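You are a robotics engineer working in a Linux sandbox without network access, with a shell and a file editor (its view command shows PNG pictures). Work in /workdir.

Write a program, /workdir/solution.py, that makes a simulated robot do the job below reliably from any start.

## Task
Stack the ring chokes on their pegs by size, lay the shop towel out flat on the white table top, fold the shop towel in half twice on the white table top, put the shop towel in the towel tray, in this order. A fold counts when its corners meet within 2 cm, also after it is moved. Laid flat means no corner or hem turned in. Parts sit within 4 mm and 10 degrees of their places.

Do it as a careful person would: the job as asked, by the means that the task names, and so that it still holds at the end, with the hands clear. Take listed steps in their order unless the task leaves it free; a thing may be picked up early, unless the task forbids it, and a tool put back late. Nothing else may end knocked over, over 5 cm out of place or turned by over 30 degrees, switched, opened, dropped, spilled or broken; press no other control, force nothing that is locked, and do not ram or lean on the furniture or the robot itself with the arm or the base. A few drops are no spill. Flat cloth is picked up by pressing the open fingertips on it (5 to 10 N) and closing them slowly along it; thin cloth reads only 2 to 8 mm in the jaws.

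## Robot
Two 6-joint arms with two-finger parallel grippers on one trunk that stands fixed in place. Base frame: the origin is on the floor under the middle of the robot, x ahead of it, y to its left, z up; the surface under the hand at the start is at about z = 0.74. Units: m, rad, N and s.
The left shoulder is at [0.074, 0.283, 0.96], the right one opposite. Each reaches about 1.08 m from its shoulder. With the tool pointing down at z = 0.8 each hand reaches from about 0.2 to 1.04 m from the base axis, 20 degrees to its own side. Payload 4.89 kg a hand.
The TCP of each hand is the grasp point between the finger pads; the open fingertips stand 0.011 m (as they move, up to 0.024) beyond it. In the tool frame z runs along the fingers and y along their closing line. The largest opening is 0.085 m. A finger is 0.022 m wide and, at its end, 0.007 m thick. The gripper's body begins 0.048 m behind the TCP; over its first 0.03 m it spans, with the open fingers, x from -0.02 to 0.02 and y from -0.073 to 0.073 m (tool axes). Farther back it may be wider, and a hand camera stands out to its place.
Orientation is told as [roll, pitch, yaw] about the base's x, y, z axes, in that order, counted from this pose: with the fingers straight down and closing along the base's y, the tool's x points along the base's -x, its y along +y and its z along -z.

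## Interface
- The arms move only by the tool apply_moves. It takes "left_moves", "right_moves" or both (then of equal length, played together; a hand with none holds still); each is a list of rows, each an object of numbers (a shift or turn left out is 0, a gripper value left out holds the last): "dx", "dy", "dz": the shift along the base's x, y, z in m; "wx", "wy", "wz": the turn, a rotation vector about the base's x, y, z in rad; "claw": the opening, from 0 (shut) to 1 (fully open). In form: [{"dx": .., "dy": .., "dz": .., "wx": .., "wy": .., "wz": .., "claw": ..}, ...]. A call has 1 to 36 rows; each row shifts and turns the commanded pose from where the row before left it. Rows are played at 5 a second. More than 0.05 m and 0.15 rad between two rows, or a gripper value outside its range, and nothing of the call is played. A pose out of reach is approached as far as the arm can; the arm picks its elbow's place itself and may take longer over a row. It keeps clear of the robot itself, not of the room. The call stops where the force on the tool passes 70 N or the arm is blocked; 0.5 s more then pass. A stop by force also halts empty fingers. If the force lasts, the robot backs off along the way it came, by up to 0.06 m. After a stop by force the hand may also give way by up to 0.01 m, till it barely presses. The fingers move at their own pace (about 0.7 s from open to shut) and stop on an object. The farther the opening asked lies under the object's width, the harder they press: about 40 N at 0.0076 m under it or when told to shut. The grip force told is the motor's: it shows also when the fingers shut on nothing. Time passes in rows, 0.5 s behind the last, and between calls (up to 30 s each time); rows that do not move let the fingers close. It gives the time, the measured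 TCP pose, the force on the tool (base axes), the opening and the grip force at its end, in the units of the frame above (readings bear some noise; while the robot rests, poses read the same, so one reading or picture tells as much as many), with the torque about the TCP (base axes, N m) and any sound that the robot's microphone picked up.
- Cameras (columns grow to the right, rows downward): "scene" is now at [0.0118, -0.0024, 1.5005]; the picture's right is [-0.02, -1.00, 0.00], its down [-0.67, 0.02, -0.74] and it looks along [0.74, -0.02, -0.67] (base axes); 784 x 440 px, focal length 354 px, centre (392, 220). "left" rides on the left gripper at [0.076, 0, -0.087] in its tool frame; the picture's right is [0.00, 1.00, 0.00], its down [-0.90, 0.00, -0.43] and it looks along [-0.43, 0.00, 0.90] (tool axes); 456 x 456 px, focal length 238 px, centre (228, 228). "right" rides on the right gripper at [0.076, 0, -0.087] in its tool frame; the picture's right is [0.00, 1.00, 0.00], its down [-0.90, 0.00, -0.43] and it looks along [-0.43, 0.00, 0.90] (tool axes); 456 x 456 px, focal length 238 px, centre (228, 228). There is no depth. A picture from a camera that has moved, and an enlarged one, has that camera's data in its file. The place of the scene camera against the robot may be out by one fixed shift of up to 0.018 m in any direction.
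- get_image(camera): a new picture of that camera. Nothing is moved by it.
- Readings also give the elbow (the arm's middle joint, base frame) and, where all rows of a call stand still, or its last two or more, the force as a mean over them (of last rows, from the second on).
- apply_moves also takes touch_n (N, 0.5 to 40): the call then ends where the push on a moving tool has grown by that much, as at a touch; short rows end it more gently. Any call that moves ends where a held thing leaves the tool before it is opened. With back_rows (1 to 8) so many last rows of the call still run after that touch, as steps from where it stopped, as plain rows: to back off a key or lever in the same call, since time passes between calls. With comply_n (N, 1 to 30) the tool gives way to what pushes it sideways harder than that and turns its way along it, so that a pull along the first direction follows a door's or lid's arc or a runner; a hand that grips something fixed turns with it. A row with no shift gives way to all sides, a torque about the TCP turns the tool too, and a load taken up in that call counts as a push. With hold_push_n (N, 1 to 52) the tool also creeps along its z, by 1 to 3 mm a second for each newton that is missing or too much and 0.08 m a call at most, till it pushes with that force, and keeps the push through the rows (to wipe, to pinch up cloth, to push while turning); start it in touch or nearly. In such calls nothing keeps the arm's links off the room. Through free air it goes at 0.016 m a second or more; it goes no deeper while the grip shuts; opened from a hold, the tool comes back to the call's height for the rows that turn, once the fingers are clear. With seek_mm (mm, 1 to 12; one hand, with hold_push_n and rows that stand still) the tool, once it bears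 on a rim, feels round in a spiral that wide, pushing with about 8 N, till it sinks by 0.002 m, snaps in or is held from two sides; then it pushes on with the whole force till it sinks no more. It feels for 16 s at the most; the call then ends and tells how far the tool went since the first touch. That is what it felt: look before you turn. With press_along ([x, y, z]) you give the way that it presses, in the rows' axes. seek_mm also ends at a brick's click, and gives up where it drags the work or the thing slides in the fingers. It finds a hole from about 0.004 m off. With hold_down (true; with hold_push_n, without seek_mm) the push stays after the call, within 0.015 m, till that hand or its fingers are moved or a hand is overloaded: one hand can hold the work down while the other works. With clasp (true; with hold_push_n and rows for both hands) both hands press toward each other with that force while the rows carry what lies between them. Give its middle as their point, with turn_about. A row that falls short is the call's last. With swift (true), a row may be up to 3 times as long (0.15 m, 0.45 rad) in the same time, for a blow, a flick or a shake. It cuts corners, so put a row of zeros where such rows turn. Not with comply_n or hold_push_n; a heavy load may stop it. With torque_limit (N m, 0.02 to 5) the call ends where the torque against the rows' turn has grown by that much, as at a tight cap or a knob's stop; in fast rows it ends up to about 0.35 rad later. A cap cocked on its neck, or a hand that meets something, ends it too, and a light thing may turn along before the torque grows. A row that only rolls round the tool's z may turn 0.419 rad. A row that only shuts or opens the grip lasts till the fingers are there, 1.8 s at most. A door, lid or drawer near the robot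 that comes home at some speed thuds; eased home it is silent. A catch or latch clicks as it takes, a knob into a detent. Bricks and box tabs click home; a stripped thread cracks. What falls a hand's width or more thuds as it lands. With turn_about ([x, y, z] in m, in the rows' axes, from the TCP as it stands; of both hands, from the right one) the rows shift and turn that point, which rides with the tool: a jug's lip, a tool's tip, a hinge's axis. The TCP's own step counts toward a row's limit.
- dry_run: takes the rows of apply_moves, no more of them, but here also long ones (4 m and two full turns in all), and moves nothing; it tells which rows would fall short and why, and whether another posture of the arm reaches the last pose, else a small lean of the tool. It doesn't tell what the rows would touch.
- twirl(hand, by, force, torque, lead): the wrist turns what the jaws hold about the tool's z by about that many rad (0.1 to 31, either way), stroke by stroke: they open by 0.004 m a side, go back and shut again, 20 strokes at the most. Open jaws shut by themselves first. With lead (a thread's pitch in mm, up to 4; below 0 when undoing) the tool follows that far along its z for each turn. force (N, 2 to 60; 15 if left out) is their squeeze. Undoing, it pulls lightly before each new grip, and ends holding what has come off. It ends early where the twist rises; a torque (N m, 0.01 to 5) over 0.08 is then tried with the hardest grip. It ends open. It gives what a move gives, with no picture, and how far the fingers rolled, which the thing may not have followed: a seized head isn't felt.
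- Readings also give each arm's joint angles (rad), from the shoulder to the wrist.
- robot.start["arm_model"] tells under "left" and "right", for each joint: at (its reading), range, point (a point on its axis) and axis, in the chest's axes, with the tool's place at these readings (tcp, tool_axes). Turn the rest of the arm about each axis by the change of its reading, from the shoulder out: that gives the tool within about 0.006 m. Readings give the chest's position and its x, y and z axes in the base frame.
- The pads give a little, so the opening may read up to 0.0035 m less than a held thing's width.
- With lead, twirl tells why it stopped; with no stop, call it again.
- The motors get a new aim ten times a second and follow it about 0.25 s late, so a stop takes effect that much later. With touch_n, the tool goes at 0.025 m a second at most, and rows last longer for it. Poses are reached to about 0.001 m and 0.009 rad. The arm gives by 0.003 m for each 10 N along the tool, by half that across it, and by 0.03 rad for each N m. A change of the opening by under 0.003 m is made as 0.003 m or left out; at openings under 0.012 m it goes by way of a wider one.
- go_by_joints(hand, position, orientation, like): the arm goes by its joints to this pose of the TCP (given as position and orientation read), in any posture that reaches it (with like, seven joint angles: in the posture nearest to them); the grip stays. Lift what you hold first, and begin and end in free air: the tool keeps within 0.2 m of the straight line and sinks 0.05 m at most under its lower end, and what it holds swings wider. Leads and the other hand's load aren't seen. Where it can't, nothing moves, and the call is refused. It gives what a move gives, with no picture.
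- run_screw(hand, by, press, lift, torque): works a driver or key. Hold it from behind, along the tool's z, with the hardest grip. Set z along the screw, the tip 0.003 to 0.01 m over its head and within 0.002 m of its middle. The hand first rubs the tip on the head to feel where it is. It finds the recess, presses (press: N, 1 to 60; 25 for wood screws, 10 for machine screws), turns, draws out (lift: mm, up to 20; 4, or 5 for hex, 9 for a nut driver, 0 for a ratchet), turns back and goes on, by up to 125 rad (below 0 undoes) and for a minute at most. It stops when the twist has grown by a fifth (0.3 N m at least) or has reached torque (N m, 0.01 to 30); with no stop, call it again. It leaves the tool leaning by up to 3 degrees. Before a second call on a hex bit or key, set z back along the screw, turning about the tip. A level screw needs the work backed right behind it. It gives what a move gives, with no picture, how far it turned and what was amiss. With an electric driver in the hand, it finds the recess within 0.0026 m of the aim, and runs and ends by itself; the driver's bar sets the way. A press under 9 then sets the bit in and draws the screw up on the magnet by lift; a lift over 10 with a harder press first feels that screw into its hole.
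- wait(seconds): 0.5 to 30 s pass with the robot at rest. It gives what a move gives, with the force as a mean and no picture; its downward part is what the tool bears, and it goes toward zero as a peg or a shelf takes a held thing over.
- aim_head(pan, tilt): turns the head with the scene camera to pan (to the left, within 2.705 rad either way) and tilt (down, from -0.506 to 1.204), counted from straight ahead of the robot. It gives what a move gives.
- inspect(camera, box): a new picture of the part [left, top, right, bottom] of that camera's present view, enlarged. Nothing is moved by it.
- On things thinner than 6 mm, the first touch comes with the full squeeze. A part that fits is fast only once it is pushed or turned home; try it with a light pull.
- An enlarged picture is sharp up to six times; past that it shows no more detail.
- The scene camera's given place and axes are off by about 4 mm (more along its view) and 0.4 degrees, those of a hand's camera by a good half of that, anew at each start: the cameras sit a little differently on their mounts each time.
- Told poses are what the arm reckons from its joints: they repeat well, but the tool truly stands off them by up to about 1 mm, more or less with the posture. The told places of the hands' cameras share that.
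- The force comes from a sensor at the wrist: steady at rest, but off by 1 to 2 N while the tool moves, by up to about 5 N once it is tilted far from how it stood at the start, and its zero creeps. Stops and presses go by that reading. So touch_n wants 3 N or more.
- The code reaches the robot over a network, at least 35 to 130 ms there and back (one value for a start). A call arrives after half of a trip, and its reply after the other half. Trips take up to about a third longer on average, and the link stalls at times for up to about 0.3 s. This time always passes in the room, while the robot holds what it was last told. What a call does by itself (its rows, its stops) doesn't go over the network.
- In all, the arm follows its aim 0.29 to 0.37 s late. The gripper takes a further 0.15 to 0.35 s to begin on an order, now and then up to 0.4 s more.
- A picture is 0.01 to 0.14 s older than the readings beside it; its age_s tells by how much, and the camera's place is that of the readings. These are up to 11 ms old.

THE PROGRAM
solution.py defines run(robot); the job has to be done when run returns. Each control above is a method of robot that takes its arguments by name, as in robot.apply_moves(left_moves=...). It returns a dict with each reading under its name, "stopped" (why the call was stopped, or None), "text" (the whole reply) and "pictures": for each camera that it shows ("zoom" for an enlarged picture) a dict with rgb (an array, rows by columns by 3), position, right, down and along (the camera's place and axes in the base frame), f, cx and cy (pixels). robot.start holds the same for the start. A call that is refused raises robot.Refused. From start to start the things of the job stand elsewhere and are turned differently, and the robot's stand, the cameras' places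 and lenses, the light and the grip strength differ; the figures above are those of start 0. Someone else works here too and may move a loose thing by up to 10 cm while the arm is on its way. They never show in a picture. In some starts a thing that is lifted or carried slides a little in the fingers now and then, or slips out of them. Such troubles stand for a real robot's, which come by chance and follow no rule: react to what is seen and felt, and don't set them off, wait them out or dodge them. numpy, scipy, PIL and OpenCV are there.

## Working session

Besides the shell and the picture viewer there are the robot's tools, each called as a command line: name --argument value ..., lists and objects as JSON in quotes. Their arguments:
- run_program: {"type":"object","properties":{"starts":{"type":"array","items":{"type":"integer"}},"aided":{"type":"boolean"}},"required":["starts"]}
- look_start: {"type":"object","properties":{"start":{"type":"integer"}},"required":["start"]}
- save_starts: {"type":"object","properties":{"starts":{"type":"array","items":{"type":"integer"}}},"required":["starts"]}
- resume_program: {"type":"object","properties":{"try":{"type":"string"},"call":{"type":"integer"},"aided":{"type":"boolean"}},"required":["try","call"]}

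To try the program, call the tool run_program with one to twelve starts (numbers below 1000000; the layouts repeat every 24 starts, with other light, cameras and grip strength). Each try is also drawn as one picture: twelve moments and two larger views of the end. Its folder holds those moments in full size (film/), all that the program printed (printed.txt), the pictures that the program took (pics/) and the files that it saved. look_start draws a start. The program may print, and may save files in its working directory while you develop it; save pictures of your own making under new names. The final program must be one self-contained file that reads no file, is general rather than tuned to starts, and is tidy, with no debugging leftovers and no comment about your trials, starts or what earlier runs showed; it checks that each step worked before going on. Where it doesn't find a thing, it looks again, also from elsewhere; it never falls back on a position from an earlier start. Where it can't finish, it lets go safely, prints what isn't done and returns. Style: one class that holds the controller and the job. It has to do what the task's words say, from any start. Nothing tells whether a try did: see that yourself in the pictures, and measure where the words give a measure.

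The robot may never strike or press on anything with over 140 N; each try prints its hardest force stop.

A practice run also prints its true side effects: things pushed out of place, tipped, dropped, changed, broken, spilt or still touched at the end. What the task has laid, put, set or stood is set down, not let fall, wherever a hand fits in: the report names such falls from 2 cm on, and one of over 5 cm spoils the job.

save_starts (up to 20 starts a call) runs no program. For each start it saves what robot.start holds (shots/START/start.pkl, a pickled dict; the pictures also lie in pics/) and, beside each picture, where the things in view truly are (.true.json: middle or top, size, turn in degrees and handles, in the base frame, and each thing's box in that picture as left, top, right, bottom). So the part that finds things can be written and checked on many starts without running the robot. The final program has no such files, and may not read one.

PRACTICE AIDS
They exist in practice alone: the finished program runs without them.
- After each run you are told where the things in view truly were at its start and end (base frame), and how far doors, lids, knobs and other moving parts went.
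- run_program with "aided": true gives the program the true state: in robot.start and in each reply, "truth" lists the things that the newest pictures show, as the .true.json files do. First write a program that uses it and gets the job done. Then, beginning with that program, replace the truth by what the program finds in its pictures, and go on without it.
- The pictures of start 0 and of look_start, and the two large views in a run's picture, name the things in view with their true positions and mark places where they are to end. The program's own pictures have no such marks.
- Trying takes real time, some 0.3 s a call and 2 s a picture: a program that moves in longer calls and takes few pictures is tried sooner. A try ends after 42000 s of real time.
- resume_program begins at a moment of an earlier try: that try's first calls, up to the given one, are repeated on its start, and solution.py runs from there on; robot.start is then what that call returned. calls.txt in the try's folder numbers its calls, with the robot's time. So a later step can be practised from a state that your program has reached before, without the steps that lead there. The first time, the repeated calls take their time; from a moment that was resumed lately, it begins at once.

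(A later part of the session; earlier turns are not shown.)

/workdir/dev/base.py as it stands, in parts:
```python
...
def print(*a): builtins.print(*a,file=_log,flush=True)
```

run_program --starts '[236,237,238,239,240,241,242,243,244,245,246,247]'

```text
start 236: the program ran to its end; ended at 780 s after 357 calls; force stops 0; side effects: none; picture: runs/045_start236/film.png
truly, at the start (base frame, m): large ring choke middle [0.715, 0.406, 0.749], turned -78.0 degrees; large ring choke middle [0.748, 0.195, 0.749], turned -94.0 degrees; large ring choke middle [0.857, 0.019, 0.749], turned -167.0 degrees; medium ring choke middle [0.664, 0.282, 0.748], turned -132.0 degrees; medium ring choke middle [0.76, 0.095, 0.748], turned 117.0 degrees; medium ring choke middle [0.823, 0.281, 0.748], turned -76.0 degrees; small ring choke middle [0.637, 0.116, 0.746], turned -120.0 degrees; small ring choke middle [0.808, 0.374, 0.746], turned -45.0 degrees; small ring choke middle [0.855, 0.105, 0.746], turned -167.0 degrees; shop towel middle [0.873, -0.108, 0.746], its own corners [[0.689, -0.019, 0.741], [0.731, -0.25, 0.741], [1.058, -0.207, 0.741], [1.021, 0.005, 0.741]], 45% lying open; white table top top [0.89, -0.13, 0.74], turned -90.0 degrees; towel tray top [0.795, -0.535, 0.744], turned -90.0 degrees
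truly, at the end (base frame, m): large ring choke middle [0.92, 0.308, 0.802], turned -79.0 degrees; large ring choke middle [0.919, 0.309, 0.784], turned -89.0 degrees; large ring choke middle [0.921, 0.309, 0.767], turned -161.0 degrees; medium ring choke middle [0.919, 0.238, 0.797], turned -131.0 degrees; medium ring choke middle [0.92, 0.238, 0.781], turned 118.0 degrees; medium ring choke middle [0.92, 0.238, 0.766], turned -36.0 degrees; small ring choke middle [0.919, 0.179, 0.789], turned -120.0 degrees; small ring choke middle [0.921, 0.178, 0.777], turned -46.0 degrees; small ring choke middle [0.919, 0.179, 0.764], turned -164.0 degrees; shop towel middle [0.798, -0.542, 0.748], its own corners [[0.706, -0.656, 0.745], [0.719, -0.654, 0.745], [0.718, -0.653, 0.751], [0.72, -0.654, 0.75]], 28% lying open; white table top top [0.89, -0.13, 0.74], turned -90.0 degrees; towel tray top [0.795, -0.538, 0.744], turned -90.0 degrees; towel tray middle [0.795, -0.538, 0.757], turned -90.0 degrees
The job is done.

start 237: the program ran to its end; ended at 688 s after 353 calls; force stops 0; side effects: none; picture: runs/045_start237/film.png
truly, at the start (base frame, m): large ring choke middle [0.655, 0.394, 0.749], turned -17.0 degrees; large ring choke middle [0.785, 0.306, 0.749], turned 104.0 degrees; large ring choke middle [0.858, 0.124, 0.749], turned -56.0 degrees; medium ring choke middle [0.654, 0.277, 0.748], turned 40.0 degrees; medium ring choke middle [0.747, 0.089, 0.748], turned -98.0 degrees; medium ring choke middle [0.927, 0.392, 0.748], turned -138.0 degrees; small ring choke middle [0.636, 0.125, 0.746], turned 151.0 degrees; small ring choke middle [0.738, 0.373, 0.746], turned 175.0 degrees; small ring choke middle [0.697,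 0.199, 0.746], turned 131.0 degrees; shop towel middle [0.799, -0.091, 0.746], its own corners [[0.613, -0.003, 0.741], [0.662, -0.239, 0.741], [0.983, -0.192, 0.741], [0.946, 0.024, 0.741]], 46% lying open; white table top top [0.89, -0.13, 0.74], turned -90.0 degrees; towel tray top [0.795, -0.535, 0.744], turned -90.0 degrees
truly, at the end (base frame, m): large ring choke middle [0.92, 0.31, 0.802], turned -18.0 degrees; large ring choke middle [0.92, 0.309, 0.784], turned 105.0 degrees; large ring choke middle [0.92, 0.309, 0.767], turned -46.0 degrees; medium ring choke middle [0.92, 0.239, 0.797], turned 40.0 degrees; medium ring choke middle [0.92, 0.239, 0.781], turned -98.0 degrees; medium ring choke middle [0.92, 0.239, 0.766], turned -158.0 degrees; small ring choke middle [0.919, 0.179, 0.789], turned 149.0 degrees; small ring choke middle [0.919, 0.179, 0.764], turned 175.0 degrees; small ring choke middle [0.919, 0.179, 0.777], turned 127.0 degrees; shop towel middle [0.797, -0.538, 0.748], its own corners [[0.704, -0.654, 0.746], [0.714, -0.646, 0.745], [0.715, -0.649, 0.751], [0.715, -0.648, 0.749]], 26% lying open; white table top top [0.89, -0.13, 0.74], turned -90.0 degrees; towel tray top [0.794, -0.536, 0.744], turned -90.0 degrees; towel tray middle [0.794, -0.536, 0.757], turned -90.0 degrees
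The job is done.

start 238: the program ran to its end; ended at 674 s after 342 calls; force stops 0; side effects: none; picture: runs/045_start238/film.png
truly, at the start (base frame, m): large ring choke middle [0.678, 0.329, 0.749], turned -83.0 degrees; large ring choke middle [0.74, 0.228, 0.749], turned -89.0 degrees; large ring choke middle [0.835, 0.11, 0.749], turned -110.0 degrees; medium ring choke middle [0.653, 0.251, 0.748], turned -94.0 degrees; medium ring choke middle [0.684, 0.022, 0.748], turned 162.0 degrees; medium ring choke middle [0.758, 0.322, 0.748], turned -115.0 degrees; small ring choke middle [0.631, 0.09, 0.746], turned 129.0 degrees; small ring choke middle [0.709, 0.421, 0.746], turned 165.0 degrees; small ring choke middle [0.826, 0.227, 0.746], turned -97.0 degrees; shop towel middle [0.835, -0.102, 0.746], its own corners [[0.631, -0.09, 0.741], [0.757, -0.288, 0.741], [1.044, -0.128, 0.741], [0.931, 0.058, 0.741]], 46% lying open; white table top top [0.89, -0.13, 0.74], turned -90.0 degrees; towel tray top [0.795, -0.535, 0.744], turned -90.0 degrees
truly, at the end (base frame, m): large ring choke middle [0.92, 0.309, 0.802], turned -83.0 degrees; large ring choke middle [0.92, 0.309, 0.784], turned -90.0 degrees; large ring choke middle [0.92, 0.309, 0.767], turned -110.0 degrees; medium ring choke middle [0.92, 0.24, 0.797], turned -93.0 degrees; medium ring choke middle [0.921, 0.239, 0.781], turned 162.0 degrees; medium ring choke middle [0.92, 0.24, 0.766], turned -120.0 degrees; small ring choke middle [0.92, 0.179, 0.789], turned 128.0 degrees; small ring choke middle [0.92, 0.179, 0.777], turned 164.0 degrees; small ring choke middle [0.919, 0.179, 0.764], turned -56.0 degrees; shop towel middle [0.795, -0.538, 0.748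], its own corners [[0.704, -0.655, 0.746], [0.716, -0.651, 0.745], [0.719, -0.653, 0.752], [0.72, -0.652, 0.75]], 26% lying open; white table top top [0.89, -0.13, 0.74], turned -90.0 degrees; towel tray top [0.795, -0.536, 0.744], turned -91.0 degrees; towel tray middle [0.795, -0.536, 0.757], turned -91.0 degrees
The job is done.

start 239: the program ran to its end; ended at 718 s after 358 calls; force stops 0; side effects: none; picture: runs/045_start239/film.png
truly, at the start (base frame, m): large ring choke middle [0.703, 0.489, 0.749], turned -166.0 degrees; large ring choke middle [0.723, 0.301, 0.749], turned -103.0 degrees; large ring choke middle [0.897, 0.106, 0.749], turned -62.0 degrees; medium ring choke middle [0.647, 0.312, 0.748], turned 90.0 degrees; medium ring choke middle [0.781, 0.112, 0.748], turned -71.0 degrees; medium ring choke middle [0.863, 0.433, 0.748], turned -146.0 degrees; small ring choke middle [0.703, 0.138, 0.746], turned 145.0 degrees; small ring choke middle [0.789, 0.416, 0.746], turned -131.0 degrees; small ring choke middle [0.798, 0.318, 0.746], turned 24.0 degrees; shop towel middle [0.806, -0.041, 0.747], its own corners [[0.603, -0.006, 0.741], [0.714, -0.22, 0.741], [1.012, -0.089, 0.742], [0.928, 0.098, 0.758]], 46% lying open; white table top top [0.89, -0.08, 0.74], turned -90.0 degrees; towel tray top [0.795, -0.485, 0.744], turned -90.0 degrees; towel tray middle [0.795, -0.485, 0.757], turned -90.0 degrees
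truly, at the end (base frame, m): large ring choke middle [0.919, 0.359, 0.784], turned -165.0 degrees; large ring choke middle [0.919, 0.359, 0.767], turned -124.0 degrees; large ring choke middle [0.92, 0.359, 0.802], turned -61.0 degrees; medium ring choke middle [0.919, 0.289, 0.797], turned 90.0 degrees; medium ring choke middle [0.92, 0.288, 0.781], turned -69.0 degrees; medium ring choke middle [0.919, 0.289, 0.766], turned -139.0 degrees; small ring choke middle [0.92, 0.229, 0.789], turned 145.0 degrees; small ring choke middle [0.92, 0.229, 0.777], turned -130.0 degrees; small ring choke middle [0.92, 0.229, 0.764], turned 24.0 degrees; shop towel middle [0.795, -0.489, 0.748], its own corners [[0.703, -0.604, 0.745], [0.717, -0.602, 0.745], [0.714, -0.601, 0.75], [0.715, -0.601, 0.748]], 26% lying open; white table top top [0.89, -0.08, 0.74], turned -90.0 degrees; towel tray top [0.797, -0.486, 0.744], turned -90.0 degrees; towel tray middle [0.797, -0.486, 0.757], turned -90.0 degrees
The job is done.

start 240: the program ran to its end; ended at 740 s after 363 calls; force stops 0; side effects: none; picture: runs/045_start240/film.png
truly, at the start (base frame, m): large ring choke middle [0.66, 0.425, 0.749], turned 59.0 degrees; large ring choke middle [0.755, 0.327, 0.749], turned -101.0 degrees; large ring choke middle [0.776, 0.099, 0.749], turned -94.0 degrees; medium ring choke middle [0.668, 0.302, 0.748], turned -71.0 degrees; medium ring choke middle [0.684, 0.082, 0.748], turned -166.0 degrees; medium ring choke middle [0.979, 0.407, 0.748], turned 124.0 degrees; small ring choke middle [0.643, 0.179, 0.746], turned -84.0 degrees; small ring choke middle [0.78, 0.436, 0.746], turned -174.0 degrees; small ring choke middle [0.809, 0.217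, 0.746], turned -11.0 degrees; shop towel middle [0.862, -0.163, 0.746], its own corners [[0.658, -0.142, 0.741], [0.777, -0.345, 0.741], [1.069, -0.196, 0.741], [0.963, -0.005, 0.741]], 46% lying open; white table top top [0.89, -0.13, 0.74], turned -90.0 degrees; towel tray top [0.795, -0.535, 0.744], turned -90.0 degrees
truly, at the end (base frame, m): large ring choke middle [0.92, 0.31, 0.802], turned 58.0 degrees; large ring choke middle [0.919, 0.309, 0.784], turned -91.0 degrees; large ring choke middle [0.919, 0.309, 0.767], turned -91.0 degrees; medium ring choke middle [0.921, 0.239, 0.797], turned -71.0 degrees; medium ring choke middle [0.92, 0.239, 0.781], turned -165.0 degrees; medium ring choke middle [0.92, 0.238, 0.766], turned 124.0 degrees; small ring choke middle [0.92, 0.179, 0.789], turned -91.0 degrees; small ring choke middle [0.92, 0.179, 0.777], turned -168.0 degrees; small ring choke middle [0.92, 0.178, 0.764], turned -11.0 degrees; shop towel middle [0.798, -0.539, 0.748], its own corners [[0.704, -0.653, 0.745], [0.718, -0.65, 0.745], [0.713, -0.648, 0.751], [0.714, -0.648, 0.749]], 27% lying open; white table top top [0.89, -0.13, 0.74], turned -90.0 degrees; towel tray top [0.795, -0.537, 0.744], turned -91.0 degrees; towel tray middle [0.795, -0.537, 0.757], turned -91.0 degrees
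The job is done.

start 241: the program ran to its end; ended at 695 s after 357 calls; force stops 0; side effects: none; picture: runs/045_start241/film.png
truly, at the start (base frame, m): large ring choke middle [0.63, 0.366, 0.749], turned -155.0 degrees; large ring choke middle [0.758, 0.3, 0.749], turned -113.0 degrees; large ring choke middle [0.874, 0.083, 0.749], turned 127.0 degrees; medium ring choke middle [0.66, 0.263, 0.748], turned 169.0 degrees; medium ring choke middle [0.788, 0.036, 0.748], turned -74.0 degrees; medium ring choke middle [0.912, 0.418, 0.748], turned 142.0 degrees; small ring choke middle [0.708, 0.035, 0.746], turned -167.0 degrees; small ring choke middle [0.785, 0.432, 0.746], turned 108.0 degrees; small ring choke middle [0.762, 0.222, 0.746], turned -146.0 degrees; shop towel middle [0.813, -0.123, 0.747], its own corners [[0.66, 0.015, 0.741], [0.637, -0.218, 0.741], [0.959, -0.277, 0.741], [0.988, -0.056, 0.741]], 45% lying open; white table top top [0.89, -0.13, 0.74], turned -90.0 degrees; towel tray top [0.795, -0.535, 0.744], turned -90.0 degrees
truly, at the end (base frame, m): large ring choke middle [0.921, 0.309, 0.802], turned -156.0 degrees; large ring choke middle [0.921, 0.309, 0.784], turned -113.0 degrees; large ring choke middle [0.92, 0.309, 0.767], turned 126.0 degrees; medium ring choke middle [0.92, 0.239, 0.797], turned 168.0 degrees; medium ring choke middle [0.92, 0.239, 0.781], turned -74.0 degrees; medium ring choke middle [0.919, 0.239, 0.766], turned 142.0 degrees; small ring choke middle [0.919, 0.179, 0.789], turned -161.0 degrees; small ring choke middle [0.919, 0.179, 0.764], turned 108.0 degrees; small ring choke middle [0.92, 0.18, 0.777], turned -146.0 degrees; shop towel middle [0.792, -0.539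, 0.748], its own corners [[0.703, -0.657, 0.746], [0.712, -0.65, 0.745], [0.711, -0.65, 0.75], [0.713, -0.649, 0.748]], 26% lying open; white table top top [0.89, -0.13, 0.74], turned -90.0 degrees; towel tray top [0.794, -0.537, 0.744], turned -90.0 degrees; towel tray middle [0.794, -0.537, 0.757], turned -90.0 degrees
The job is done.

start 242: the program ran to its end; ended at 698 s after 355 calls; force stops 0; side effects: none; picture: runs/045_start242/film.png
truly, at the start (base frame, m): large ring choke middle [0.67, 0.418, 0.749], turned -149.0 degrees; large ring choke middle [0.725, 0.254, 0.749], turned -30.0 degrees; large ring choke middle [0.836, 0.14, 0.749], turned -113.0 degrees; medium ring choke middle [0.663, 0.341, 0.748], turned 97.0 degrees; medium ring choke middle [0.78, 0.046, 0.748], turned -114.0 degrees; medium ring choke middle [0.827, 0.349, 0.748], turned 35.0 degrees; small ring choke middle [0.633, 0.065, 0.746], turned -54.0 degrees; small ring choke middle [0.818, 0.426, 0.746], turned 112.0 degrees; small ring choke middle [0.76, 0.177, 0.746], turned -42.0 degrees; shop towel middle [0.798, -0.127, 0.746], its own corners [[0.622, -0.022, 0.741], [0.644, -0.256, 0.741], [0.972, -0.247, 0.742], [0.957, -0.028, 0.741]], 45% lying open; white table top top [0.89, -0.13, 0.74], turned -90.0 degrees; towel tray top [0.795, -0.535, 0.744], turned -90.0 degrees
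truly, at the end (base frame, m): large ring choke middle [0.919, 0.309, 0.802], turned -149.0 degrees; large ring choke middle [0.919, 0.309, 0.784], turned -30.0 degrees; large ring choke middle [0.92, 0.309, 0.767], turned -73.0 degrees; medium ring choke middle [0.92, 0.238, 0.797], turned 96.0 degrees; medium ring choke middle [0.92, 0.239, 0.781], turned -114.0 degrees; medium ring choke middle [0.92, 0.239, 0.766], turned 6.0 degrees; small ring choke middle [0.919, 0.179, 0.789], turned -54.0 degrees; small ring choke middle [0.919, 0.179, 0.764], turned 112.0 degrees; small ring choke middle [0.919, 0.178, 0.777], turned -43.0 degrees; shop towel middle [0.795, -0.535, 0.748], its own corners [[0.708, -0.654, 0.746], [0.719, -0.648, 0.745], [0.72, -0.65, 0.75], [0.721, -0.649, 0.749]], 27% lying open; white table top top [0.89, -0.13, 0.74], turned -90.0 degrees; towel tray top [0.797, -0.535, 0.744], turned -90.0 degrees; towel tray middle [0.797, -0.535, 0.757], turned -90.0 degrees
The job is done.

start 243: the program ran to its end; ended at 732 s after 370 calls; force stops 0; side effects: none; picture: runs/045_start243/film.png
truly, at the start (base frame, m): large ring choke middle [0.65, 0.452, 0.749], turned 166.0 degrees; large ring choke middle [0.82, 0.327, 0.749], turned -83.0 degrees; large ring choke middle [0.739, 0.07, 0.749], turned -51.0 degrees; medium ring choke middle [0.647, 0.37, 0.748], turned -44.0 degrees; medium ring choke middle [0.746, 0.186, 0.748], turned -67.0 degrees; medium ring choke middle [0.829, 0.411, 0.748], turned 34.0 degrees; small ring choke middle [0.651, 0.132, 0.746], turned -77.0 degrees; small ring choke middle [0.737, 0.292, 0.746], turned -118.0 degrees; small ring choke middle [0.814, 0.231, 0.746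], turned -66.0 degrees; shop towel middle [0.901, -0.111, 0.746], its own corners [[0.751, 0.03, 0.741], [0.721, -0.201, 0.741], [1.046, -0.26, 0.741], [1.077, -0.047, 0.741]], 45% lying open; white table top top [0.89, -0.13, 0.74], turned -90.0 degrees; towel tray top [0.795, -0.535, 0.744], turned -90.0 degrees
truly, at the end (base frame, m): large ring choke middle [0.92, 0.309, 0.802], turned 161.0 degrees; large ring choke middle [0.919, 0.309, 0.767], turned -34.0 degrees; large ring choke middle [0.92, 0.309, 0.784], turned -73.0 degrees; medium ring choke middle [0.92, 0.239, 0.797], turned -46.0 degrees; medium ring choke middle [0.921, 0.239, 0.781], turned -67.0 degrees; medium ring choke middle [0.92, 0.24, 0.766], turned 33.0 degrees; small ring choke middle [0.92, 0.179, 0.789], turned -78.0 degrees; small ring choke middle [0.92, 0.178, 0.777], turned -120.0 degrees; small ring choke middle [0.919, 0.179, 0.764], turned -66.0 degrees; shop towel middle [0.794, -0.536, 0.748], its own corners [[0.704, -0.654, 0.746], [0.715, -0.647, 0.745], [0.715, -0.648, 0.751], [0.713, -0.648, 0.749]], 27% lying open; white table top top [0.89, -0.13, 0.74], turned -90.0 degrees; towel tray top [0.794, -0.535, 0.744], turned -90.0 degrees; towel tray middle [0.794, -0.535, 0.757], turned -90.0 degrees
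The job is done.

start 244: the program ran to its end; ended at 710 s after 361 calls; force stops 0; side effects: none; picture: runs/045_start244/film.png
truly, at the start (base frame, m): large ring choke middle [0.645, 0.464, 0.749], turned -91.0 degrees; large ring choke middle [0.804, 0.404, 0.749], turned 80.0 degrees; large ring choke middle [0.718, 0.059, 0.749], turned -81.0 degrees; medium ring choke middle [0.73, 0.287, 0.748], turned -63.0 degrees; medium ring choke middle [0.845, 0.065, 0.748], turned -87.0 degrees; medium ring choke middle [1.008, 0.353, 0.748], turned 151.0 degrees; small ring choke middle [0.792, 0.152, 0.746], turned -79.0 degrees; small ring choke middle [0.828, 0.323, 0.746], turned 46.0 degrees; small ring choke middle [0.776, 0.222, 0.746], turned -97.0 degrees; shop towel middle [0.836, -0.093, 0.746], its own corners [[0.644, -0.02, 0.741], [0.707, -0.248, 0.741], [1.028, -0.18, 0.741], [0.975, 0.033, 0.741]], 46% lying open; white table top top [0.89, -0.13, 0.74], turned -90.0 degrees; towel tray top [0.795, -0.535, 0.744], turned -90.0 degrees
truly, at the end (base frame, m): large ring choke middle [0.92, 0.309, 0.802], turned -92.0 degrees; large ring choke middle [0.92, 0.309, 0.767], turned 79.0 degrees; large ring choke middle [0.92, 0.309, 0.784], turned -82.0 degrees; medium ring choke middle [0.92, 0.238, 0.781], turned -64.0 degrees; medium ring choke middle [0.92, 0.239, 0.766], turned -90.0 degrees; medium ring choke middle [0.92, 0.239, 0.797], turned 70.0 degrees; small ring choke middle [0.921, 0.179, 0.777], turned -81.0 degrees; small ring choke middle [0.92, 0.178, 0.764], turned 94.0 degrees; small ring choke middle [0.921, 0.179, 0.789], turned -98.0 degrees; shop towel middle [0.793, -0.537, 0.748],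 its own corners [[0.704, -0.653, 0.746], [0.712, -0.645, 0.745], [0.712, -0.65, 0.75], [0.71, -0.646, 0.749]], 26% lying open; white table top top [0.89, -0.13, 0.74], turned -90.0 degrees; towel tray top [0.795, -0.535, 0.744], turned -90.0 degrees; towel tray middle [0.795, -0.535, 0.757], turned -90.0 degrees
The job is done.

start 245: the program ran to its end; ended at 711 s after 348 calls; force stops 0; side effects: none; picture: runs/045_start245/film.png
truly, at the start (base frame, m): large ring choke middle [0.659, 0.383, 0.749], turned -88.0 degrees; large ring choke middle [0.747, 0.268, 0.749], turned -85.0 degrees; large ring choke middle [0.819, 0.127, 0.749], turned -131.0 degrees; medium ring choke middle [0.65, 0.274, 0.748], turned -107.0 degrees; medium ring choke middle [0.723, 0.09, 0.748], turned 102.0 degrees; medium ring choke middle [0.829, 0.376, 0.748], turned 36.0 degrees; small ring choke middle [0.647, 0.165, 0.746], turned 93.0 degrees; small ring choke middle [0.753, 0.394, 0.746], turned 5.0 degrees; small ring choke middle [0.844, 0.305, 0.746], turned -35.0 degrees; shop towel middle [0.848, -0.108, 0.747], its own corners [[0.674, 0.0, 0.741], [0.693, -0.236, 0.741], [1.019, -0.232, 0.743], [1.008, -0.011, 0.741]], 45% lying open; white table top top [0.89, -0.13, 0.74], turned -90.0 degrees; towel tray top [0.795, -0.535, 0.744], turned -90.0 degrees
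truly, at the end (base frame, m): large ring choke middle [0.921, 0.309, 0.802], turned -89.0 degrees; large ring choke middle [0.921, 0.309, 0.784], turned -85.0 degrees; large ring choke middle [0.921, 0.309, 0.767], turned -121.0 degrees; medium ring choke middle [0.919, 0.239, 0.797], turned -108.0 degrees; medium ring choke middle [0.919, 0.238, 0.781], turned 101.0 degrees; medium ring choke middle [0.921, 0.239, 0.766], turned 36.0 degrees; small ring choke middle [0.92, 0.179, 0.789], turned 91.0 degrees; small ring choke middle [0.92, 0.179, 0.777], turned 5.0 degrees; small ring choke middle [0.92, 0.178, 0.764], turned 55.0 degrees; shop towel middle [0.797, -0.539, 0.748], its own corners [[0.707, -0.652, 0.746], [0.718, -0.646, 0.745], [0.712, -0.65, 0.75], [0.713, -0.648, 0.749]], 26% lying open; white table top top [0.89, -0.13, 0.74], turned -90.0 degrees; towel tray top [0.796, -0.536, 0.744], turned -90.0 degrees; towel tray middle [0.796, -0.536, 0.757], turned -90.0 degrees
The job is done.

start 246: the program ran to its end; ended at 729 s after 365 calls; force stops 0; side effects: none; picture: runs/045_start246/film.png
truly, at the start (base frame, m): large ring choke middle [0.653, 0.364, 0.749], turned 96.0 degrees; large ring choke middle [0.754, 0.308, 0.749], turned 64.0 degrees; large ring choke middle [0.9, 0.084, 0.749], turned -156.0 degrees; medium ring choke middle [0.655, 0.26, 0.748], turned -96.0 degrees; medium ring choke middle [0.749, 0.108, 0.748], turned -80.0 degrees; medium ring choke middle [0.883, 0.42, 0.748], turned 32.0 degrees; small ring choke middle [0.685, 0.093, 0.746], turned -154.0 degrees; small ring choke middle [0.724, 0.41, 0.746], turned 85.0 degrees; small ring choke middle [0.803, 0.183, 0.746],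 turned -65.0 degrees; shop towel middle [0.85, -0.111, 0.746], its own corners [[0.681, 0.006, 0.741], [0.689, -0.232, 0.741], [1.016, -0.24, 0.741], [1.014, -0.023, 0.741]], 45% lying open; white table top top [0.89, -0.13, 0.74], turned -90.0 degrees; towel tray top [0.795, -0.535, 0.744], turned -90.0 degrees
truly, at the end (base frame, m): large ring choke middle [0.92, 0.309, 0.802], turned 92.0 degrees; large ring choke middle [0.92, 0.308, 0.784], turned 62.0 degrees; large ring choke middle [0.92, 0.308, 0.767], turned -163.0 degrees; medium ring choke middle [0.92, 0.24, 0.797], turned -89.0 degrees; medium ring choke middle [0.92, 0.239, 0.781], turned -61.0 degrees; medium ring choke middle [0.919, 0.239, 0.766], turned 54.0 degrees; small ring choke middle [0.92, 0.179, 0.789], turned -155.0 degrees; small ring choke middle [0.92, 0.178, 0.777], turned 90.0 degrees; small ring choke middle [0.92, 0.178, 0.764], turned -64.0 degrees; shop towel middle [0.794, -0.542, 0.748], its own corners [[0.703, -0.658, 0.746], [0.715, -0.653, 0.745], [0.715, -0.655, 0.751], [0.716, -0.655, 0.75]], 27% lying open; white table top top [0.89, -0.13, 0.74], turned -90.0 degrees; towel tray top [0.794, -0.539, 0.744], turned -90.0 degrees; towel tray middle [0.794, -0.539, 0.757], turned -90.0 degrees
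The job is done.

start 247: the program ran to its end; ended at 720 s after 347 calls; force stops 0; side effects: none; picture: runs/045_start247/film.png
truly, at the start (base frame, m): large ring choke middle [0.656, 0.341, 0.749], turned -97.0 degrees; large ring choke middle [0.825, 0.204, 0.749], turned -165.0 degrees; large ring choke middle [0.836, 0.093, 0.749], turned 21.0 degrees; medium ring choke middle [0.66, 0.259, 0.748], turned 176.0 degrees; medium ring choke middle [0.677, 0.019, 0.748], turned -119.0 degrees; medium ring choke middle [0.886, 0.408, 0.748], turned -111.0 degrees; small ring choke middle [0.665, 0.131, 0.746], turned -150.0 degrees; small ring choke middle [0.736, 0.322, 0.746], turned -117.0 degrees; small ring choke middle [0.829, 0.316, 0.746], turned 40.0 degrees; shop towel middle [0.796, -0.106, 0.746], its own corners [[0.601, -0.043, 0.741], [0.675, -0.267, 0.741], [0.992, -0.183, 0.741], [0.928, 0.026, 0.741]], 46% lying open; white table top top [0.89, -0.13, 0.74], turned -90.0 degrees; towel tray top [0.795, -0.535, 0.744], turned -90.0 degrees
truly, at the end (base frame, m): large ring choke middle [0.92, 0.309, 0.802], turned -97.0 degrees; large ring choke middle [0.921, 0.309, 0.784], turned -105.0 degrees; large ring choke middle [0.921, 0.309, 0.767], turned 18.0 degrees; medium ring choke middle [0.92, 0.239, 0.797], turned 176.0 degrees; medium ring choke middle [0.919, 0.24, 0.781], turned -119.0 degrees; medium ring choke middle [0.92, 0.24, 0.766], turned -100.0 degrees; small ring choke middle [0.92, 0.178, 0.789], turned -150.0 degrees; small ring choke middle [0.919, 0.179, 0.777], turned -126.0 degrees; small ring choke middle [0.919, 0.179, 0.764], turned 89.0 degrees; shop towel middle [0.797, -0.537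, 0.748], its own corners [[0.706, -0.654, 0.746], [0.716, -0.649, 0.745], [0.721, -0.651, 0.751], [0.722, -0.648, 0.749]], 26% lying open; white table top top [0.89, -0.13, 0.74], turned -90.0 degrees; towel tray top [0.796, -0.536, 0.744], turned -90.0 degrees; towel tray middle [0.796, -0.536, 0.757], turned -90.0 degrees
The job is done.
```

```bash
cd /workdir; cat > dev/gaps45.py <<'E'
import numpy as np
C={236:[[0.706,-0.656,0.745],[0.719,-0.654,0.745],[0.718,-0.653,0.751],[0.72,-0.654,0.75]],
237:[[0.704,-0.654,0.746],[0.714,-0.646,0.745],[0.715,-0.649,0.751],[0.715,-0.648,0.749]],
238:[[0.704,-0.655,0.746],[0.716,-0.651,0.745],[0.719,-0.653,0.752],[0.72,-0.652,0.75]],
239:[[0.703,-0.604,0.745],[0.717,-0.602,0.745],[0.714,-0.601,0.75],[0.715,-0.601,0.748]],
240:[[0.704,-0.653,0.745],[0.718,-0.65,0.745],[0.713,-0.648,0.751],[0.714,-0.648,0.749]],
241:[[0.703,-0.657,0.746],[0.712,-0.65,0.745],[0.711,-0.65,0.75],[0.713,-0.649,0.748]],
242:[[0.708,-0.654,0.746],[0.719,-0.648,0.745],[0.72,-0.65,0.75],[0.721,-0.649,0.749]],
243:[[0.704,-0.654,0.746],[0.715,-0.647,0.745],[0.715,-0.648,0.751],[0.713,-0.648,0.749]],
244:[[0.704,-0.653,0.746],[0.712,-0.645,0.745],[0.712,-0.65,0.75],[0.71,-0.646,0.749]],
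245:[[0.707,-0.652,0.746],[0.718,-0.646,0.745],[0.712,-0.65,0.75],[0.713,-0.648,0.749]],
246:[[0.703,-0.658,0.746],[0.715,-0.653,0.745],[0.715,-0.655,0.751],[0.716,-0.655,0.75]],
247:[[0.706,-0.654,0.746],[0.716,-0.649,0.745],[0.721,-0.651,0.751],[0.722,-0.648,0.749]]}
for k,c in C.items():
    c=np.array(c)*1000; d=np.linalg.norm(c[:,None]-c[None],axis=2); print(k, round(d.max(),1), 'rel to c0', (c[1:]-c[0])[:,:2].round().ravel())
E
python3 dev/gaps45.py; cat dev/gaps.py | head -30; cat dev/stages.py | head -40
```

```text
236 15.0 rel to c0 [13.  2. 12.  3. 14.  2.]
237 13.1 rel to c0 [10.  8. 11.  5. 11.  6.]
238 16.8 rel to c0 [12.  4. 15.  2. 16.  3.]
239 14.1 rel to c0 [14.  2. 11.  3. 12.  3.]
240 14.3 rel to c0 [14.  3.  9.  5. 10.  5.]
241 13.0 rel to c0 [ 9.  7.  8.  7. 10.  8.]
242 14.2 rel to c0 [11.  6. 12.  4. 13.  5.]
243 13.5 rel to c0 [11.  7. 11.  6.  9.  6.]
244 11.4 rel to c0 [8. 8. 8. 3. 6. 7.]
245 12.6 rel to c0 [11.  6.  5.  2.  6.  4.]
246 13.9 rel to c0 [12.  5. 12.  3. 13.  3.]
247 17.3 rel to c0 [10.  5. 15.  3. 16.  6.]
import numpy as np
G={224:[[0.703,-0.652,0.746],[0.714,-0.646,0.745],[0.713,-0.646,0.75],[0.715,-0.647,0.749]],
225:[[0.707,-0.655,0.746],[0.716,-0.651,0.745],[0.715,-0.651,0.75],[0.715,-0.648,0.749]],
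226:[[0.704,-0.652,0.746],[0.712,-0.65,0.745],[0.713,-0.65,0.75],[0.714,-0.647,0.748]],
227:[[0.707,-0.655,0.745],[0.709,-0.633,0.745],[0.72,-0.651,0.75],[0.709,-0.652,0.749]],
228:[[0.708,-0.653,0.745],[0.72,-0.649,0.745],[0.717,-0.648,0.751],[0.718,-0.646,0.75]],
229:[[0.701,-0.658,0.745],[0.712,-0.655,0.745],[0.71,-0.651,0.751],[0.712,-0.652,0.749]],
230:[[0.705,-0.649,0.745],[0.714,-0.646,0.745],[0.712,-0.645,0.751],[0.711,-0.645,0.75]],
231:[[0.709,-0.611,0.746],[0.716,-0.602,0.745],[0.715,-0.602,0.75],[0.712,-0.601,0.749]],
232:[[0.706,-0.657,0.746],[0.714,-0.649,0.745],[0.713,-0.651,0.75],[0.712,-0.649,0.749]],
233:[[0.707,-0.605,0.746],[0.718,-0.599,0.745],[0.718,-0.6,0.751],[0.717,-0.599,0.749]],
234:[[0.704,-0.656,0.745],[0.716,-0.651,0.745],[0.712,-0.651,0.75],[0.714,-0.651,0.748]],
235:[[0.704,-0.653,0.746],[0.715,-0.649,0.745],[0.712,-0.65,0.75],[0.713,-0.651,0.748]]}
for k,c in G.items():
    c=np.array(c); print(k,round(1000*np.linalg.norm(c[:,None]-c[None],axis=-1).max(),1))
# stages.py out run starts : flat / fold1 / fold2 / tray pictures of unaided tries, redrawn from above
import sys,glob,json,re,cv2,numpy as np,importlib.util
from types import SimpleNamespace
spec=importlib.util.spec_from_file_location('s','/workdir/solution.py'); m=importlib.util.module_from_spec(spec); spec.loader.exec_module(m)
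out,run=sys.argv[1:3]; rows=[]
for s in sys.argv[3].split(','):
    job=object.__new__(m.Job); job.mount={'scene':np.zeros(6)}; job.white={}; job.table_z=.74; job.table=np.array([[.6,-.7],[1.18,.45]])
    S=[]
    for f in sorted(glob.glob(f'runs/{run}_start{s}/pics/*zoom.png'))[-42:]:
        t=json.load(open(f[:-3]+'json'))
        if t['position'][2]<1.4: continue
        t={k:np.array(v) for k,v in t.items()}; t['rgb']=cv2.imread(f)[...,::-1]
        pic=job.develop('scene',t); w=job.towel_in(m.top_view(pic,(.85,-.2),(.33,.55),.742,.002))
        if w: S.append((f,pic,w,w.area/(.459*.351)))
    i1=max(i for i,x in enumerate(S) if x[3]>.9); i0=max([i for i in range(i1+1) if S[i][2].outline[:,0].min()>.595 and S[i][3]>.9] or [i1])
    i2=next((i for i in range(i1+1,len(S)) if S[i][3]<.33),len(S)-1)
    row=[]
    for i in (i0,i1+1,i2,len(S)-1):
        f,pic,w,a=S[i]; pic.colours=pic.told['rgb'].astype(np.float32); h=.26 if i==i0 else .2 if i==i1+1 else .17
        im=np.nan_to_num(m.top_view(pic,w.middle,h,.742,h/160).colours)[::-1,::-1,::-1]; im=np.clip(im*200/np.percentile(im,90),0,255).astype(np.uint8).copy()
        cv2.putText(im,f'{s} {f[-12:-9]} {a:.2f}',(4,14),0,.45,(0,0,0),1); row.append(im)
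    rows.append(np.vstack(row))
cv2.imwrite(out,np.hstack(rows))
```

```bash
cd /workdir; python3 dev/stages.py dev/v.png 045 236,238,240,243,245,247
```

```text
(no output)
```

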